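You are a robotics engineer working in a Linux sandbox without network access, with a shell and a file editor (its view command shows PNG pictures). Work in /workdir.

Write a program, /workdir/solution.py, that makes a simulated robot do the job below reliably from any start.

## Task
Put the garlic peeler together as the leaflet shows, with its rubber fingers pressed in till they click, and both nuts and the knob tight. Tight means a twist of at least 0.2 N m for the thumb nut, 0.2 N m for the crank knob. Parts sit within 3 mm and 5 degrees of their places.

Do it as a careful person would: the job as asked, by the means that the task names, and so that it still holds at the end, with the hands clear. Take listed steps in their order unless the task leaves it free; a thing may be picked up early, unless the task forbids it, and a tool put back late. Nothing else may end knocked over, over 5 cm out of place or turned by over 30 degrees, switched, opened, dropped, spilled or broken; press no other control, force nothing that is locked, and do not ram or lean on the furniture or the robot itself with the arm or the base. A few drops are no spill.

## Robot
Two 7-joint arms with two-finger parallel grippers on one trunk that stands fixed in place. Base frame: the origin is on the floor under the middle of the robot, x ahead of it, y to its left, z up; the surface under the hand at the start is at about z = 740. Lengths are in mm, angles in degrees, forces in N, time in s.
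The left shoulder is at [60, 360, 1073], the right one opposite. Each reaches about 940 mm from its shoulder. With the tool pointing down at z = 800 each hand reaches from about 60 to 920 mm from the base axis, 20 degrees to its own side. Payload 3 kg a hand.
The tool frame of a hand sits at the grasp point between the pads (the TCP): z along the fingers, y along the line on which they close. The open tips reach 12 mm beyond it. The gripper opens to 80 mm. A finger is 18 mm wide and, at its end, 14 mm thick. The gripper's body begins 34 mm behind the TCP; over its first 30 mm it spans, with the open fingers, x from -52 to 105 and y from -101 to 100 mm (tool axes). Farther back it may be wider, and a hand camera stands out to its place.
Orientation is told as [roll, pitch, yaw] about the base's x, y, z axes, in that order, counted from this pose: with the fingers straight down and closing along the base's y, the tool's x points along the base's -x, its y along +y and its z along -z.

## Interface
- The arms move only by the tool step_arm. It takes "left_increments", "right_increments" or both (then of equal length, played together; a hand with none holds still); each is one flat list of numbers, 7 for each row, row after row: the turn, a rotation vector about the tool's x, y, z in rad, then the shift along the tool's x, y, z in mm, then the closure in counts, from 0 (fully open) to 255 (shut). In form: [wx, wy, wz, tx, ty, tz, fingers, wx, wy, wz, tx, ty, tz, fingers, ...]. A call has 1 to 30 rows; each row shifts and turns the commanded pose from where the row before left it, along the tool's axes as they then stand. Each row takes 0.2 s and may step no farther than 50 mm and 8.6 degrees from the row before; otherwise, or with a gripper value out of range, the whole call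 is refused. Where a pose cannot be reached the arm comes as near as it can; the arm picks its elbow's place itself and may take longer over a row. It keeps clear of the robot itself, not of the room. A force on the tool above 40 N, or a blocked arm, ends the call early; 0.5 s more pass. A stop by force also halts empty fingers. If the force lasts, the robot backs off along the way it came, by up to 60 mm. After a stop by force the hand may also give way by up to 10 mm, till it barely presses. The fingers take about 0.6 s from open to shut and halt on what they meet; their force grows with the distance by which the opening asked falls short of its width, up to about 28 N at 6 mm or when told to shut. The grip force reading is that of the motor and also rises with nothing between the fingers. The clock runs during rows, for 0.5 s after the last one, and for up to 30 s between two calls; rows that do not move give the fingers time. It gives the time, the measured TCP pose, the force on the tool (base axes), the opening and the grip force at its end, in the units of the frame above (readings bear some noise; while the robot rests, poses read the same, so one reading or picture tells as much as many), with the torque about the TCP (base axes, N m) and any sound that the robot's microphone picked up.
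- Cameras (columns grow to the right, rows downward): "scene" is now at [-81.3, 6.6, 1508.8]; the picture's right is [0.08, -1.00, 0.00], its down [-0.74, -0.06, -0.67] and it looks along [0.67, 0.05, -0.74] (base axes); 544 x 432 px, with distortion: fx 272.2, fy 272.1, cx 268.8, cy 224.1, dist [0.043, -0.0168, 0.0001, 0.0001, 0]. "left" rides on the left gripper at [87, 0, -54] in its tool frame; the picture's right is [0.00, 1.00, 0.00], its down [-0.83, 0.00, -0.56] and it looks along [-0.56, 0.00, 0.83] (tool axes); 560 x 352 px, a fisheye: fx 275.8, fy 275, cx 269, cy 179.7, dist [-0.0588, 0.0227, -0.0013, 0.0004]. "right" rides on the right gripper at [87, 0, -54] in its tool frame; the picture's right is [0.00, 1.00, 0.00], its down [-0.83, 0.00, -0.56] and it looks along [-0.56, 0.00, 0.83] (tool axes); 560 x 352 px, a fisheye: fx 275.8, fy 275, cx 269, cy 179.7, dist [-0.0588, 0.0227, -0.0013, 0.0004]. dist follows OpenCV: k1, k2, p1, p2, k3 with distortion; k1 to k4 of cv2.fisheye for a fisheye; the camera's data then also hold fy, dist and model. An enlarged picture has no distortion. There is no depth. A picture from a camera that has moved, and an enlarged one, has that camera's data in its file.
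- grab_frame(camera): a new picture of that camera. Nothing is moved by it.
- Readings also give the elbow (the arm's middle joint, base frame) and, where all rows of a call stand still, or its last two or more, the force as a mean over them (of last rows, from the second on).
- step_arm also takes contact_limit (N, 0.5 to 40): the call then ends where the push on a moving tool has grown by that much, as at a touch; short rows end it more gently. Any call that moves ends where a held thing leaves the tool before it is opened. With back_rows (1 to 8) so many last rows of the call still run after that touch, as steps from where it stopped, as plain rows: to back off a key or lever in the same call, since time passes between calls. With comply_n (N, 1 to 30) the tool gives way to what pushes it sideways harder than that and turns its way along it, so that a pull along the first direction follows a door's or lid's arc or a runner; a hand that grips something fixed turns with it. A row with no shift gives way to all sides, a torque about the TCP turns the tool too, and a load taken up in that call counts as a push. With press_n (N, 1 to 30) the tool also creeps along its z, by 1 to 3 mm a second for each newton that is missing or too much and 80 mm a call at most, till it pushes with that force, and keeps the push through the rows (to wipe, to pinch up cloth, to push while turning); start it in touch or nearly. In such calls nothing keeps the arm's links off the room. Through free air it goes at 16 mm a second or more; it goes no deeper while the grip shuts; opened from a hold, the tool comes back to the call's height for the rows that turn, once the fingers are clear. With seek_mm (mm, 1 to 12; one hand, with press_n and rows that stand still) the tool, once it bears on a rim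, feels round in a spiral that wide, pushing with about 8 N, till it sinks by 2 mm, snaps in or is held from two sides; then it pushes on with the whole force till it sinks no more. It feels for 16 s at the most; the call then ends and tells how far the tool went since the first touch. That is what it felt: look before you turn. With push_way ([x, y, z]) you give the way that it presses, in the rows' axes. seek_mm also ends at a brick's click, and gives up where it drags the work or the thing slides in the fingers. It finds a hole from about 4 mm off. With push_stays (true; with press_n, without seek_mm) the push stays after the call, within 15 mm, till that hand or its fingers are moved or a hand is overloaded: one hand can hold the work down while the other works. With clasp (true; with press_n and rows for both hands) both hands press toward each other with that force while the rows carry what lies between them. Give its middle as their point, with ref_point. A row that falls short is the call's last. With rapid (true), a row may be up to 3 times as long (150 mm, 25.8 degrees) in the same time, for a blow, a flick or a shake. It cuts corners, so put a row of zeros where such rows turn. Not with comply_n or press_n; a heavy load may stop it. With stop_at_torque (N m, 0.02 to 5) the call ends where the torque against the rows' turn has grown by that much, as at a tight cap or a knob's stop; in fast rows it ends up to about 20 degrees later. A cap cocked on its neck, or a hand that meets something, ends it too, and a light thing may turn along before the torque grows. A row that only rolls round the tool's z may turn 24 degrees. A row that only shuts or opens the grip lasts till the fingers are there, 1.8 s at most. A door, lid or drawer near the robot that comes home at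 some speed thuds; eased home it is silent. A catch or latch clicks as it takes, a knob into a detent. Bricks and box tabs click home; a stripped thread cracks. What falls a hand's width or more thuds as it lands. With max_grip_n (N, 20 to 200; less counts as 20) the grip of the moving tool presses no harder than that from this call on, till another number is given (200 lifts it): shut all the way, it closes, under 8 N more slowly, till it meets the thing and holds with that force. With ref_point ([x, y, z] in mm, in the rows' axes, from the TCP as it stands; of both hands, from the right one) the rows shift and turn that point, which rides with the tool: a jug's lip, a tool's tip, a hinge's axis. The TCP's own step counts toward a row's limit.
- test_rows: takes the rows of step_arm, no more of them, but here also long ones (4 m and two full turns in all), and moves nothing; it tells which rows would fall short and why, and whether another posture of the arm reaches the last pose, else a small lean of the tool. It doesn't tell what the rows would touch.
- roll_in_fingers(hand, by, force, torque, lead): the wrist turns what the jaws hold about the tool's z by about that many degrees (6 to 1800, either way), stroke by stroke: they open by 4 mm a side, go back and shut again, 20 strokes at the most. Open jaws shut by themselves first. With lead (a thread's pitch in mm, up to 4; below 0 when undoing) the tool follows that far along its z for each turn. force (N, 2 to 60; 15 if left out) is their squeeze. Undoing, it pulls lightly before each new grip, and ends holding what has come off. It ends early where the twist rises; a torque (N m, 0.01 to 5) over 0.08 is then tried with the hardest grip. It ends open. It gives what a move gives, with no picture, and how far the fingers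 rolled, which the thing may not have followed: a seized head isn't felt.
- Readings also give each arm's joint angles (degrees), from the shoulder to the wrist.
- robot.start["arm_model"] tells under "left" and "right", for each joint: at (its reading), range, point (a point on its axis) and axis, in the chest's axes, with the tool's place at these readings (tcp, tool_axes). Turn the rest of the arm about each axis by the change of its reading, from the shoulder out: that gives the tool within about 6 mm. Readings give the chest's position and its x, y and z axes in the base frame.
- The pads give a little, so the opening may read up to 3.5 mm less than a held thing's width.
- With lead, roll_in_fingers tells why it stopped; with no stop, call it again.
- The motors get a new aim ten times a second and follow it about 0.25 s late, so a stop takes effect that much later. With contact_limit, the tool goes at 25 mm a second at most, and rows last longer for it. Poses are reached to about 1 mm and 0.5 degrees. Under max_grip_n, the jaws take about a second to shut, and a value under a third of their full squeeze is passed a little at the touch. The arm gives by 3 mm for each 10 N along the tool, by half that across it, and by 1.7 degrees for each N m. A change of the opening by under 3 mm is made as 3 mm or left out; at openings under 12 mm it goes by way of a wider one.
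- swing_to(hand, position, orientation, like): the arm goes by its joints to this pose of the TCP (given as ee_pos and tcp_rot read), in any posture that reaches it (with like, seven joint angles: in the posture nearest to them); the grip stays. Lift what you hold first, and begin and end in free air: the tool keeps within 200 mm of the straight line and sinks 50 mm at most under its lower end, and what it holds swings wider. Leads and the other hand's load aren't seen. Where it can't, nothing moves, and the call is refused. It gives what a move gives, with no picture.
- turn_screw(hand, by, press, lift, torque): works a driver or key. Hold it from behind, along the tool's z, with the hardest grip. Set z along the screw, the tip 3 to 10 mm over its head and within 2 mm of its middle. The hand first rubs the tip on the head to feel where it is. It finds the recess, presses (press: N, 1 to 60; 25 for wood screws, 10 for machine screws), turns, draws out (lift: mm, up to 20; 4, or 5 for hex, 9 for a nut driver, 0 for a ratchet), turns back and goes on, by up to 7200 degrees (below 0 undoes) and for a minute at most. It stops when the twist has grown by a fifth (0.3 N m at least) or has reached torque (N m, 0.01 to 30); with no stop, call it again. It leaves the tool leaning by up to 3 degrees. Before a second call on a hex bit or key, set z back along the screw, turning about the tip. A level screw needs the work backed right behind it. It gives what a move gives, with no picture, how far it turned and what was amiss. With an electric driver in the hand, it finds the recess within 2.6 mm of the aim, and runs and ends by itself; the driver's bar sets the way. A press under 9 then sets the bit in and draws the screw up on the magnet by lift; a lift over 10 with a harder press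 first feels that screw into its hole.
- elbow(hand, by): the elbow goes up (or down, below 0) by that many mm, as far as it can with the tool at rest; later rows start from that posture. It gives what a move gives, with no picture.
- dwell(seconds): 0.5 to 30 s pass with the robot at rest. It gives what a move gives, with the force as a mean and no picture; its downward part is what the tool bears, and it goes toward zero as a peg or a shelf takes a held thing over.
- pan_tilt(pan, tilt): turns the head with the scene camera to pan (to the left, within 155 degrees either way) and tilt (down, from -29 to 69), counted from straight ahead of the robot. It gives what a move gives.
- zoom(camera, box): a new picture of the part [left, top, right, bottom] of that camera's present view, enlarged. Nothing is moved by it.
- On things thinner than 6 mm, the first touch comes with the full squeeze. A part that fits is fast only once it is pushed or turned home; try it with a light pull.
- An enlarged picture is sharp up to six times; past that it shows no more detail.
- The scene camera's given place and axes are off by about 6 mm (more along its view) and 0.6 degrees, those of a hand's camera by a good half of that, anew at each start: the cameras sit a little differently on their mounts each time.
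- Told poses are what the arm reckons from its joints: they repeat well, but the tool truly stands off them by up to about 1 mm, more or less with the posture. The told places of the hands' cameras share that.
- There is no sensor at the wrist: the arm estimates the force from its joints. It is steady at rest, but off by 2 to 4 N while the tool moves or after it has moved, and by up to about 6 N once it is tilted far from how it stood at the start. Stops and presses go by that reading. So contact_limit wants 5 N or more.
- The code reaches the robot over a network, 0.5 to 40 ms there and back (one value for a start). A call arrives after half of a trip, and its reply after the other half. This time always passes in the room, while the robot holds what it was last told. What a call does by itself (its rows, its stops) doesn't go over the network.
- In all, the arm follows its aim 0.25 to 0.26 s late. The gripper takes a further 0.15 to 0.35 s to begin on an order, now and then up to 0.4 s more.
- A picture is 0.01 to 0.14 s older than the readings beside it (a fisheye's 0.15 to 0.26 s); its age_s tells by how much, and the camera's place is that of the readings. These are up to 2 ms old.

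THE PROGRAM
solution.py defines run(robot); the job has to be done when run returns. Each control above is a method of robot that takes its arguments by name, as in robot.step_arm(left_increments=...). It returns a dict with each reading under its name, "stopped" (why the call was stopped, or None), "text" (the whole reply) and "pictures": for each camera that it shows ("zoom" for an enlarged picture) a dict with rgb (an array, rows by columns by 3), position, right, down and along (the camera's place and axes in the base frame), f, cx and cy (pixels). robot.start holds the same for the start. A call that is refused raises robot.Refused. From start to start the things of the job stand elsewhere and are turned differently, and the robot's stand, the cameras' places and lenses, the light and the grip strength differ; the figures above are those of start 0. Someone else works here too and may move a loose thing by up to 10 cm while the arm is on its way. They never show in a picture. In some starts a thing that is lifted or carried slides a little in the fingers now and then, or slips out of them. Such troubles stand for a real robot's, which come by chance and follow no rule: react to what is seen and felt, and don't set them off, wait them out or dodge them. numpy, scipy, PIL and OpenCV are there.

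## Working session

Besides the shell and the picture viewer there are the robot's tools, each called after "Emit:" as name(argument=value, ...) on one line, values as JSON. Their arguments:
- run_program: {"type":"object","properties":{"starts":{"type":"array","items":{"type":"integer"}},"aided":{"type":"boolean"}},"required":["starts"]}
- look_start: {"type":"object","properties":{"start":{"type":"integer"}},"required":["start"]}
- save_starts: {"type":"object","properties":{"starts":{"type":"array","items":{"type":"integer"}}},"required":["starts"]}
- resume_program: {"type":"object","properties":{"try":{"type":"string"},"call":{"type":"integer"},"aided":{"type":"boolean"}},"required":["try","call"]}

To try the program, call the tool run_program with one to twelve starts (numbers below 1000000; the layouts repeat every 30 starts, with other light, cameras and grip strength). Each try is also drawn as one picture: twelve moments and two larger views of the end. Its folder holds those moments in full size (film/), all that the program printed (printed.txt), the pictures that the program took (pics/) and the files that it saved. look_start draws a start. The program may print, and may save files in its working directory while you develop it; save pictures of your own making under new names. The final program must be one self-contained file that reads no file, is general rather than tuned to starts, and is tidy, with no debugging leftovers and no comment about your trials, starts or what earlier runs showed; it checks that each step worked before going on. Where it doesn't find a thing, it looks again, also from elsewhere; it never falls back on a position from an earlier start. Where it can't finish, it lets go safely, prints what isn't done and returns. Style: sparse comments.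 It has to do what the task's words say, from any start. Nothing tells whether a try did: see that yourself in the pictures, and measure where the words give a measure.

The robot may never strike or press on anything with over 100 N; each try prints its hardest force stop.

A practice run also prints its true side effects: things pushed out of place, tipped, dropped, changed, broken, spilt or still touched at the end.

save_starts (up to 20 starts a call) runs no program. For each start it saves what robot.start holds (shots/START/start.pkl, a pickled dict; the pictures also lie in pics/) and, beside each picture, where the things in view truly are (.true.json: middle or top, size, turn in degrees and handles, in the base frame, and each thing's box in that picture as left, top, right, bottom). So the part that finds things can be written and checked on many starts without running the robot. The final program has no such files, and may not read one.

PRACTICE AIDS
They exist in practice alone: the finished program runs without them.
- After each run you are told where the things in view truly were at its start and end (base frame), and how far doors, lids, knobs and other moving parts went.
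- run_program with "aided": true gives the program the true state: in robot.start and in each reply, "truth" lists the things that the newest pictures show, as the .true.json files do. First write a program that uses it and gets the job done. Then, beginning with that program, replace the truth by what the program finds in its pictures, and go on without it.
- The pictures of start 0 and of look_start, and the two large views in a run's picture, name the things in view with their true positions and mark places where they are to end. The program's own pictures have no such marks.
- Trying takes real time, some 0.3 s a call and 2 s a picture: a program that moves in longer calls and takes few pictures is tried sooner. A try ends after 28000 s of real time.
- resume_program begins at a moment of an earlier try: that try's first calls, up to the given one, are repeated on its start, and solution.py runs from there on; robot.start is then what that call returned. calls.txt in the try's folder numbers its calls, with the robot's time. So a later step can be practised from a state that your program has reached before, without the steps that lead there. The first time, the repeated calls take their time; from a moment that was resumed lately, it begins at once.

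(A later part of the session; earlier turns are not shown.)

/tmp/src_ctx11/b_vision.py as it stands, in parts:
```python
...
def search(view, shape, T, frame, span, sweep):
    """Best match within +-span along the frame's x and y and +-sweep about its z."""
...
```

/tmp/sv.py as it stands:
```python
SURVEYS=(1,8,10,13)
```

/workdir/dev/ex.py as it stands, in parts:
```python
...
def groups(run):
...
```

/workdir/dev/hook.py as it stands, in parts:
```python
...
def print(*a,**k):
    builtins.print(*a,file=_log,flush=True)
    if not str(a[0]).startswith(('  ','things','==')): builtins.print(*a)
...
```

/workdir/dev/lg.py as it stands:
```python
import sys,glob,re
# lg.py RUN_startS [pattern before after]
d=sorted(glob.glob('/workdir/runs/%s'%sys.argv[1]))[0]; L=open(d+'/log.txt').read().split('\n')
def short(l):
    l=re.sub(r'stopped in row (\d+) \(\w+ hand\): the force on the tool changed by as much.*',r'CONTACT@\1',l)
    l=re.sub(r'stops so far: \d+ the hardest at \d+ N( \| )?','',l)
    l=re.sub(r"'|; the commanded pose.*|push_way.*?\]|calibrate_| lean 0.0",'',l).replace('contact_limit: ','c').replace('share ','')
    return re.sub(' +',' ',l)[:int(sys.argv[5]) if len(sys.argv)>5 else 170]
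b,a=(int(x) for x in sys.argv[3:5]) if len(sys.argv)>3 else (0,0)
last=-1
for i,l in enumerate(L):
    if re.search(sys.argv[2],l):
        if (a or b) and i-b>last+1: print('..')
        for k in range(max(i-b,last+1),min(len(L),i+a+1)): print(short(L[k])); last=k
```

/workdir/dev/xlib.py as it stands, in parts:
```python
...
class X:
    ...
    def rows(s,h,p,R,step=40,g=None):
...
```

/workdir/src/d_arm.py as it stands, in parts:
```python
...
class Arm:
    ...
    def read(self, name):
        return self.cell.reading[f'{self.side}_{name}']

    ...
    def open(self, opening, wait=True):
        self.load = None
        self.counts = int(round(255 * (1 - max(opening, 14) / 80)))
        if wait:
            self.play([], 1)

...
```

```bash
cd /workdir; cut -c1-260 /tmp/f1.txt /tmp/f2.txt; awk '/== step 2 /,/Trouble: the rotor/' runs/038_start91/log.txt | sed 's/  */ /g; s/stopped in row \([0-9]*\) ([a-z]* hand): the force on the tool changed.*/CONTACT\1/; s/.contact_limit.: /c/' | cut -c1-220 | tail -n 42
```

```text
0 0 101s 8 troubles ok
1 1 510s 12 troubles ok
2 2 230s 13 troubles ok
3 3 259s 7 troubles ok
4 4 380s 12 troubles ok
5 5 214s 6 troubles ok
6 6 155s 5 troubles ok
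7 7 146s 13 troubles gave up at finger: ['finger is out of reach', 'finger is out of reach', 'finger is out of reach', 'finger is out of reach']
8 8 160s 18 troubles gave up at nut: ['there is no spot for nut', 'there is no spot for nut', 'there is no spot for nut', 'there is no spot for nut']
9 9 130s 12 troubles ok
10 10 95s 7 troubles ok
11 11 95s 7 troubles ok
12 12 108s 13 troubles ok
13 13 99s 11 troubles ok
14 14 86s 7 troubles ok
15 15 86s 7 troubles ok
16 16 288s 23 troubles gave up at nut: ['there is no spot for nut', 'there is no spot for nut', 'there is no spot for nut', 'there is no spot for nut']
17 17 85s 4 troubles ok
18 18 72s 6 troubles ok
19 19 77s 10 troubles ok
0 20 74s 8 troubles ok
1 21 103s 12 troubles ok
2 22 82s 8 troubles ok
3 23 65s 7 troubles ok
4 24 87s 14 troubles ok
5 25 81s 10 troubles ok
6 26 77s 2 troubles ok
10 110 110s 10 troubles ok
11 111 419s 5 troubles ok
12 112 210s 8 troubles ok
13 113 237s 11 troubles ok
14 114 330s 9 troubles ok
15 115 339s 8 troubles ok
16 116 194s 8 troubles ok
17 117 81s 9 troubles ok
18 118 80s 13 troubles ok
19 119 91s 8 troubles ok
0 120 58s 5 troubles ok
1 121 102s 10 troubles ok
2 122 79s 5 troubles ok
3 123 98s 10 troubles ok
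4 124 98s 10 troubles ok
5 125 72s 4 troubles ok
6 126 110s 10 troubles ok
7 127 83s 7 troubles ok
8 128 96s 8 troubles ok
9 129 93s 6 troubles ok
10 130 82s 9 troubles ok
11 131 119s 14 troubles ok
12 132 76s 4 troubles ok
13 133 92s 14 troubles ok
14 134 79s 5 troubles ok
15 135 73s 5 troubles ok
16 136 122s 20 troubles ok
17 137 75s 9 troubles ok
18 138 73s 10 troubles ok
19 139 69s 7 troubles ok
0 140 81s 6 troubles ok
 #139 t298 l {c9} p[622.1 119.7 802.2] e[-0.2 0.2 0.6] F[0 0 4] w13.0 
 > lower left [ 0.4 -0. -0.5] tilt 0.1 F[0.0, -0.1, 4.0]
 #140 t300 l {c18} p[623.3 119.4 800.9] e[1.0 -0.1 14.3] F[-2 -1 4] w13.0 heard: snap | CONTACT9
 > pressed snap True z -1.8 F[-2.1, -0.7, 3.8]
 TRUTH {'name': 'rubber finger', 'centre': [621.0, 118.0, 787.0], 'yaw': -121.0, 'tilt': 0, 'foot_top_z': [767.0, 807.0]}
== step 3 finger call 143 t 304 real 464
 [34] l spot rotor share 0.90 d[-0.8 0.2 -0.1] r[ 0. -0. -3.2] -> [584.5 99.2 764.9] yaw 26.3 lean 0.0
 [35] r spot finger share 0.98 d[-1.1 1.5 0.7] r[-0. 0. 2.2] -> [386.3 165.8 748.9] yaw 76.6 lean 92.2
 [36] r spot finger share 0.50 d[-1.1 1.4 0.8] r[ 0. -0. 1.8] -> [395.7 204.7 748.9] yaw -103.8 lean 92.2
 #151 t329 elbow r {'hand': 'right' 'by': 400} p[405.7 234.9 825.0] e[-0.5 0.1 -0.4] F[0 -2 1] w23.9 [52 43 9 93 -8 45 -10] 
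 [37] r spot finger share 1.00 d[ 0. -1.1 -0. ] r[-0. 0. -0.] -> [386.3 164.7 748.9] yaw 76.6 lean 92.2
 both 0.57 d[ 0.1 1.2 -1. ] -> [386.3 166. 747.8] yaw 76.3 lean 92.2
 #156 t336 r {c9} p[389.5 176.9 753.6] e[0.7 -0.4 -0.1] F[1 -1 0] w23.9 
 > grasp finger [386. 166. 748.] w13.3/14.0 cost 0.0 gap 14.0
 [38] r check_hold finger share 0.95 d[0.4 0.2 0.1] r[-0. -0.7 0.1] -> [469.7 -4.1 817.4] yaw 89.8 lean 46.9
 #163 t346 elbow l {'hand': 'left' 'by': 400} p[250.4 699.8 1099.6] e[0.4 -0.2 -0.4] F[0 1 -1] w23.9 [-40 -31 -18 143 -10 66 -22] 
 [39] l receive finger share 1.00 d[1.3 0.8 0.1] r[ 0.2 0.3 -0. ] -> [470.1 -3.6 816.9] yaw 89.9 lean 46.7
 [40] l receive finger share 0.97 d[-0.2 -0.5 0.2] r[ 0. -0.4 0. ] -> [469.6 -4.1 817.1] yaw 89.9 lean 47.1
 both 0.72 d[ 0.3 0.5 -0.4] -> [470. -3.5 817. ] yaw 89.9 lean 46.7
 #171 t360 l {c8} p[470.4 22.1 840.7] e[1.0 1.0 -0.4] F[0 0 -1] w27.9 
 #177 t368 elbow r {'hand': 'right' 'by': 400} p[470.4 -84.5 916.2] e[0.6 -0.1 0.9] F[0 0 0] w27.9 [-17 6 44 143 76 37 -130] 
 [41] l check_hold finger share 0.49 d[ 0.5 -0.1 0.4] r[-0.3 -2.6 -0. ] -> [469.9 -3.9 817.2] yaw 90.0 lean 48.9
 [42] l check_hold finger share 0.59 d[-2. 1.6 0.1] r[-0.2 0. -0.1] -> [469.8 -5.4 816.9] yaw 89.9 lean 46.1
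 [43] l check_hold finger share 0.57 d[-7.8 -3.9 0.2] r[-0.2 0. -0.1] -> [469.8 -5.4 816.9] yaw 89.9 lean 46.1
 [44] l check_hold finger share 0.50 d[-1.8 -8.7 -0.3] r[ 0.7 0.2 22.1] -> [469.6 -11. 820.4] yaw 88.8 lean 68.3
 [45] l check_hold finger share 0.28 d[-2.1 -5.3 -0.1] r[ 0.2 0.1 20.9] -> [469.7 -15.9 810.1] yaw 89.4 lean 67.2
 TRUTH {'name': 'rubber finger', 'centre': [619.0, 77.0, 802.0], 'yaw': -62.0, 'tilt': 1, 'foot_top_z': [782.0, 822.0]}
 [46] l check_hold finger share 0.99 d[-0.2 0. 0. ] r[0.2 0.7 0.4] -> [618.4 77.2 783.1] yaw 115.9 lean 0.6
 #186 t385 l {c9} p[618.8 76.9 807.0] e[-1.2 0.0 6.2] F[0 0 1] w12.7 CONTACT9
 > lower left [-0.2 0.3 4.7] tilt 0.2 F[0.2, -0.5, 1.0]
 #187 t396 l {'press_n': 30 'seek_mm': 3 'push_way': [-0.026176948307873153 0.003489455256164699 0.9996512347210411]} p[622.8 77.2 801.8] e[4.0 0.3 -5.2] F[-3 1 5] w13.0 the left tool went since the first touch: [3.5 0.2
 #188 t398 l {c18} p[623.2 77.4 801.8] e[0.4 0.2 15.0] F[-2 2 3] w13.0 CONTACT8
 #189 t402 l {c31} p[623.8 76.9 800.0] e[0.6 -0.5 19.7] F[-3 3 3] w13.0 CONTACT14
 > pressed snap False z -2.3 F[-2.9, 2.6, 3.4]
 [47] l check_hold finger share 0.39 d[ 1.2 -0.6 0. ] r[-0.6 -0.5 -0.6] -> [621.9 77.1 780.7] yaw 117.4 lean 0.3
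 [48] l check_hold finger share 0.88 d[ 0. -1.8 -0.1] r[ 0.5 -0. -8.4] -> [620. 80.8 782.9] yaw 116.8 lean 8.2
 TRUTH {'name': 'peeler rotor', 'centre': [557.0, 119.0, 837.0], 'yaw': -163.0, 'tilt': 3, 'foot_top_z': [815.0, 860.0]}
 TRUTH {'name': 'rubber finger', 'centre': [587.0, 91.0, 847.0], 'yaw': -69.0, 'tilt': 2, 'foot_top_z': [827.0, 867.0]}
 TRUTH {'name': 'rubber finger', 'centre': [596.0, 131.0, 844.0], 'yaw': -131.0, 'tilt': 3, 'foot_top_z': [823.0, 864.0]}
 [49] l spot rotor share 0.13 d[11.1 15.1 0.5] r[-0. -0. -1.7] -> [595.7 114.3 765.5] yaw 24.6 lean 0.0
 !! Lost('the rotor is not where it was') spot:1355 < measure:1394 < sight_seat:1714 < insert:1727 < fit:1841
Trouble: the rotor is not where it was
```

```bash
cd /workdir; python dev/lg.py 038_start94 'Trouble: the finger slipped' 9 3 200; python dev/lg.py 038_start101 'Trouble: the drum slipped' 9 2 200; grep "TRUTH.*drum" runs/038_start101/log.txt | cut -c1-170
```

```text
..
 [94] r spot finger 0.34 d[ -3.3 -10.9 1. ] r[ 0. -0. -8.6] -> [ 538. -210. 749.2] yaw 71.5 lean 92.2
 [95] r spot finger 0.89 d[0.3 0.3 0.9] r[-0. 0. -7.5] -> [ 554. -160.8 749.1] yaw -107.4 lean 92.2
 [96] r spot finger 0.79 d[-0.1 0.7 -0.5] r[-0. 0. 0.9] -> [ 553.6 -159.9 748.6] yaw -106.5 lean 92.2
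 both 0.50 d[ 0.4 -0.8 -0.7] -> [ 554.2 -160.8 747.9] yaw -107.0 lean 92.2
 #394 t795 r {c9} p[548.5 -179.4 753.2] e[0.2 0.5 -0.1] F[0 0 -1] w50.2 
 > grasp finger [ 554. -161. 748.] w37.6/40.0 cost 1.2 gap 4.3
 TRUTH {name: rubber finger, centre: [469.0, -27.0, 822.0], yaw: 101.0, tilt: 95, foot_top_z: [812.0, 831.0]}
 #403 t818 r {c9} p[451.5 -1.1 752.6] e[0.3 -0.3 0.0] F[0 0 0] w12.5 stopped in row 26 (right hand): the held thing left the tool
 !! Lost(the finger slipped out of the fingers) check_load:891 < play:881 < slide:902 < sink:927 < lower:1467 < g:2010 < put_down:1477 < g:2010 < set_aside:1528 < fetch:1639 < fit:1839
Trouble: the finger slipped out of the fingers
 TRUTH {name: rubber finger, centre: [443.0, -12.0, 748.0], yaw: 141.0, tilt: 91, foot_top_z: [737.0, 759.0]}
 #404 t820 elbow r {hand: right by: 400} p[451.6 -1.2 752.6] e[0.1 -0.1 0.0] F[0 0 -1] w12.2 [24 34 15 128 -24 21 -174] 
 TRUTH {name: rubber finger, centre: [405.0, -612.0, 1027.0], yaw: -63.0, tilt: 91, foot_top_z: [1016.0, 1038.0]}
..
 [99] l spot drum 0.98 d[ 0.1 -0.1 0.4] r[-0. 0. -0.] -> [ 603.9 -224.7 741.2] yaw -142.1
 both 0.97 d[-0. 0. -0.1] -> [ 603.8 -224.7 741.1] yaw -142.1
 #509 t1019 l {c9} p[562.8 -172.2 812.9] e[0.2 -0.5 0.1] F[2 1 1] w14.4 
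 > grasp drum [ 604. -225. 741.] w3.4/4.7 cost 0.0 gap 28.0
 [100] l check_hold drum 0.98 d[ 1.4 -0.9 0. ] r[ 0.1 0. -0. ] -> [ 603.5 -224. 782.1] yaw -142.1
 TRUTH {name: peeling drum, centre: [524.0, -121.0, 777.0], yaw: 82.0, tilt: 0, foot_top_z: [740.0, 814.0]}
 #515 t1027 l p[572.5 -118.9 963.5] e[8.7 -220.0 10.2] F[0 2 -1] w0.0 stopped in row 7 (left hand): the held thing left the tool
 travel failed: goal [567. -27. 953. 44. 3. -14.] at [702. -43. 964. 30. -28. -44.] joints [36.1, 40.6, 23.0, 81.1, -55.7, 80.4, -56.5] strain 0.00
 !! Lost(the drum slipped out of the fingers) check_load:891 < play:881 < travel:981 < _trav:2049 < insert:1728 < fit:1841
Trouble: the drum slipped out of the fingers
 [101] l spot drum 0.37 d[-16.2 10.6 2. ] r[ 0.9 1.9 -0. ] -> [615.7 92.9 760.5] yaw 79.1 lean 2.1
 [102] l spot drum 0.34 d[ 8.7 23.4 0.9] r[ 0.3 -1.4 0. ] -> [608.3 119.7 762.7] yaw 78.9 lean 8.4
..
 both 0.97 d[ 0.1 0.1 -0.4] -> [ 523.9 -121.9 740.6] yaw -104.2 lean 0.3
 #541 t1077 l {c9} p[458.8 -105.5 811.6] e[0.4 -0.7 -0.1] F[1 0 0] w14.8 
 > grasp drum [ 524. -122. 741.] w3.4/4.7 cost 0.0 gap 28.0
 [124] l check_hold drum 0.98 d[ 3.1 -1.4 -0. ] r[-0.2 0.2 0.8] -> [ 521.6 -120. 782.4] yaw -105.0
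 [125] l check_hold drum 0.98 d[1.8 0.8 1.1] r[-0.1 -0.1 0. ] -> [ 522.6 -120.1 781.6] yaw -104.3 lean 0.3
 TRUTH {name: peeling drum, centre: [448.0, -104.0, 791.0], yaw: 90.0, tilt: 13, foot_top_z: [738.0, 844.0]}
 #547 t1084 l p[458.6 -104.6 962.2] e[-106.2 -200.4 10.5] F[1 1 0] w0.0 stopped in row 5 (left hand): the held thing left the tool
 travel failed: goal [570. -28. 952. 43. 6. -8.] at [612. -49. 962. 42. -11. -9.] joints [39.6, 39.9, 26.9, 81.6, -42.8, 100.2, -30.2] strain 0.00
 !! Lost(the drum slipped out of the fingers) check_load:891 < play:881 < travel:981 < _trav:2049 < insert:1728 < fit:1841
Trouble: the drum slipped out of the fingers
 [126] l spot drum 0.35 d[ 7.2 13. 0.5] r[0.9 0.4 0. ] -> [617.4 115.8 759. ] yaw 82.5 lean 1.0
 [127] l spot drum 0.33 d[-20.3 17. 1.4] r[-0.8 1.5 0. ] -> [610.2 88.9 762.2] yaw 82.7 lean 7.4
  TRUTH {'name': 'peeling drum', 'centre': [524.0, -121.0, 777.0], 'yaw': 82.0, 'tilt': 0, 'foot_top_z': [740.0, 814.0]}
  TRUTH {'name': 'peeling drum', 'centre': [448.0, -104.0, 791.0], 'yaw': 90.0, 'tilt': 13, 'foot_top_z': [738.0, 844.0]}
```

```bash
cd /workdir; cat dev/sv.py | head -40; ls runs/038_start101/*.pkl | head -8; grep -n "#187 " runs/038_start91/log.txt | cut -c1-520; cat > /tmp/st2.py <<'E'
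import re,glob,collections
n=0; rows=[]
for f in sorted(glob.glob('/workdir/runs/03[1-8]_*/log.txt')):
    step=None; L=open(f).read().split('\n')
    for i,l in enumerate(L):
        m=re.match(r'== step \d+ (\w+)',l)
        if m: step=m.group(1)
        m=re.search(r'lower left \[\s*(\S+)\s+(\S+)\s+(\S+)\s*\]',l)
        if m and step=='finger':
            nxt=[x for x in L[i+1:i+6] if 'TRUTH' not in x]
            if any('put down' in x for x in nxt[:2]): continue
            n+=1; z=float(m.group(3).strip(']'))
            s=re.search(r'first touch: (\[.*?\]).*?hand\): (.{0,40})',nxt[0]); p=next((x for x in nxt if 'pressed' in x),'')
            if z>2 or 'False' in p: rows.append((z,f.split('/')[-2],s.groups() if s else '', 'snap' in nxt[0].partition('heard')[2],p[12:32]))
print(n)
for r in sorted(rows): print(*r)
E
python /tmp/st2.py
```

```text
import sys; _a=sys.argv; sys.argv=['x']; __name__='m'; exec(open('/workdir/dev/ex.py').read()); sys.argv=_a
def survey(run,k):
    d=pickle.load(open('/workdir/runs/%s/survey%02d.pkl'%(run,k),'rb')); cam=Camera('scene'); cam.mount=d['mount']; vs=[]
    for x in d['views']:
        r,dn,al,p=x['told'][:3].T
        vs.append(View(dict(rgb=cv2.imdecode(x['rgb'],1),position=p,right=r,down=dn,along=al,f=x['f'],cx=x['centre'][0],cy=x['centre'][1]),cam))
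    return vs,d['things']
def bench(vs,things=(),strayed=()):
    W=Workbench.__new__(Workbench); W.head=np.array([-81,7,1509.]); W.things=[]; W.strayed=set(strayed); W.doubts=defaultdict(list)
    for k,p,f in things:
        if f: t=Thing(k,p); t.fitted=True; W.things.append(t)
    W.take_stock(vs); return W
def crop(v,p,r=70,n=300):
    c=v.project(np.array([p]))[0]; h=v.scale(np.array(p))*r; s=n/2/h
    return np.array([[s,0,n/2-s*c[0]],[0,s,n/2-s*c[1]]])
runs/038_start101/survey01.pkl
runs/038_start101/survey02.pkl
runs/038_start101/survey03.pkl
runs/038_start101/survey04.pkl
runs/038_start101/survey05.pkl
runs/038_start101/survey06.pkl
runs/038_start101/survey07.pkl
runs/038_start101/survey08.pkl
106:  #187 t396  l {'press_n': 30 'seek_mm': 3 'push_way': [-0.026176948307873153 0.003489455256164699 0.9996512347210411]} p[622.8 77.2 801.8] e[4.0 0.3 -5.2] F[-3 1 5] w13.0  the left tool went since the first touch: [3.5 0.2 -0.8] | stopped in row 3 (left hand): it sank and bears again or is held from two sides; the commanded pose is now the measured one
321
2.2 036_start47 ('[0.2 1.9 -2.4]', 'it sank and bears again or is held from ') True snap True z -4.1 F[0
2.7 036_start44 ('[1.5 1.1 -2.5]', 'it sank and bears again or is held from ') True snap True z -4.4 F[-
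3.4 038_start74  False snap True z -2.7 F[-
3.9 038_start94 ('[0.5 -2.2 -1.5]', 'it sank and bears again or is held from ') True snap True z -2.6 F[-
4.0 031_start16 ('[1.2 2.0 -6.2]', 'it sank and bears again or is held from ') False 
4.0 036_start48 ('[2.3 0.1 -2.8]', 'it sank and bears again or is held from ') True snap True z -3.1 F[-
4.1 034_start36  False snap True z -2.7 F[-
4.2 035_start67 ('[0.2 -0.3 -6.2]', 'it sank and bears again or is held from ') True snap True z -2.6 F[-
4.2 037_start66 ('[2.0 1.1 -8.0]', 'it sank and bears again or is held from ') True snap True z -4.1 F[-
4.2 037_start72 ('[0.7 -3.9 -7.9]', 'it sank and bears again or is held from ') True snap True z -3.9 F[-
4.3 035_start64 ('[-1.5 -3.1 -1.6]', 'it sank and bears again or is held from ') True snap True z -2.8 F[4
4.3 038_start97  False snap True z -3.6 F[1
4.4 037_start72  False 
4.5 031_start11 ('[0.4 0.5 -6.1]', 'it sank and bears again or is held from ') True snap True z -2.3 F[-
4.5 031_start16  False 
4.5 038_start94 ('[-2.0 -0.5 -1.6]', 'it sank and bears again or is held from ') True snap True z -2.3 F[-
4.7 037_start65 ('[-1.5 -4.1 -1.4]', 'it sank and bears again or is held from ') True snap True z -1.4 F[5
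4.7 038_start91 ('[3.5 0.2 -0.8]', 'it sank and bears again or is held from ') False snap False z -2.3 F[
4.8 034_start15 ('[-1.7 -0.6 -1.6]', 'it sank and bears again or is held from ') True snap True z -1.7 F[-
4.9 034_start30 ('[-3.0 1.2 -1.7]', 'it sank and bears again or is held from ') True snap True z -1.6 F[-
5.0 036_start40 ('[0.1 -2.1 -2.0]', 'it sank and bears again or is held from ') True snap True z -2.1 F[-
5.0 038_start79 ('[-0.8 -4.8 -1.6]', 'it sank and bears again or is held from ') True snap True z -1.0 F[3
5.2 031_start16 ('[0.4 4.8 -8.8]', 'it sank and bears again or is held from ') True snap True z -4.1 F[-
5.3 038_start77 ('[-2.7 -0.8 -1.5]', 'it sank and bears again or is held from ') True snap True z -1.9 F[3
5.4 036_start39 ('[-1.6 -1.6 -1.7]', 'it sank and bears again or is held from ') True snap True z -1.5 F[-
5.4 038_start74  False 
5.5 031_start9 ('[-1.7 -2.4 -2.2]', 'it sank and bears again or is held from ') True snap True z -2.1 F[-
5.5 036_start48 ('[-1.0 1.3 -6.4]', 'it sank and bears again or is held from ') True snap True z -2.0 F[-
5.7 037_start66 ('[-2.1 -3.3 -1.6]', 'it sank and bears again or is held from ') True snap True z -1.5 F[4
5.8 036_start43 ('[-1.5 -0.8 -6.5]', 'it sank and bears again or is held from ') True snap True z -1.3 F[0
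5.8 036_start43 ('[0.3 3.4 -1.7]', 'it sank and bears again or is held from ') True snap True z -1.0 F[-
6.0 034_start32 ('[-1.5 0.5 -11.1]', 'it sank and bears again or is held from ') True snap True z -6.5 F[2
6.1 038_start74 ('[2.0 -1.5 -7.8]', 'it sank and bears again or is held from ') True snap True z -2.0 F[3
6.2 038_start78 ('[-2.0 -0.3 -6.8]', 'it sank and bears again or is held from ') True snap True z -1.7 F[-
6.4 031_start18 ('[-2.0 -0.2 -6.8]', 'it sank and bears again or is held from ') True snap True z -1.5 F[-
6.4 037_start72 ('[0.4 0.5 -8.1]', 'it sank and bears again or is held from ') True snap True z -1.7 F[-
6.5 031_start11 ('[-1.2 -5.0 -2.7]', 'it sank and bears again or is held from ') True snap True z -0.9 F[0
6.5 036_start48 ('[3.5 1.9 -8.5]', 'it sank and bears again or is held from ') True snap True z -2.2 F[-
6.7 037_start62 ('[-0.5 1.3 -7.3]', 'it sank and bears again or is held from ') False snap False z -5.7 F[
6.7 038_start94 ('[2.4 1.6 -8.9]', 'it sank and bears again or is held from ') True snap True z -2.4 F[-
6.8 034_start32 ('[-1.4 1.6 -2.4]', 'it sank and bears again or is held from ') True snap True z -3.0 F[-
6.8 038_start74 ('[-1.8 1.3 -8.1]', 'it sank and bears again or is held from ') True snap True z -2.1 F[-
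6.8 038_start75  False 
7.3 031_start1 ('[2.1 -0.3 -8.3]', 'it sank and bears again or is held from ') True snap True z -1.3 F[-
7.3 031_start15 ('[2.6 0.0 -13.8]', 'it sank and bears again or is held from ') True snap True z -7.7 F[-
7.3 038_start101 ('[-2.7 1.0 -8.5]', 'it sank and bears again or is held from ') True snap True z -1.5 F[0
```

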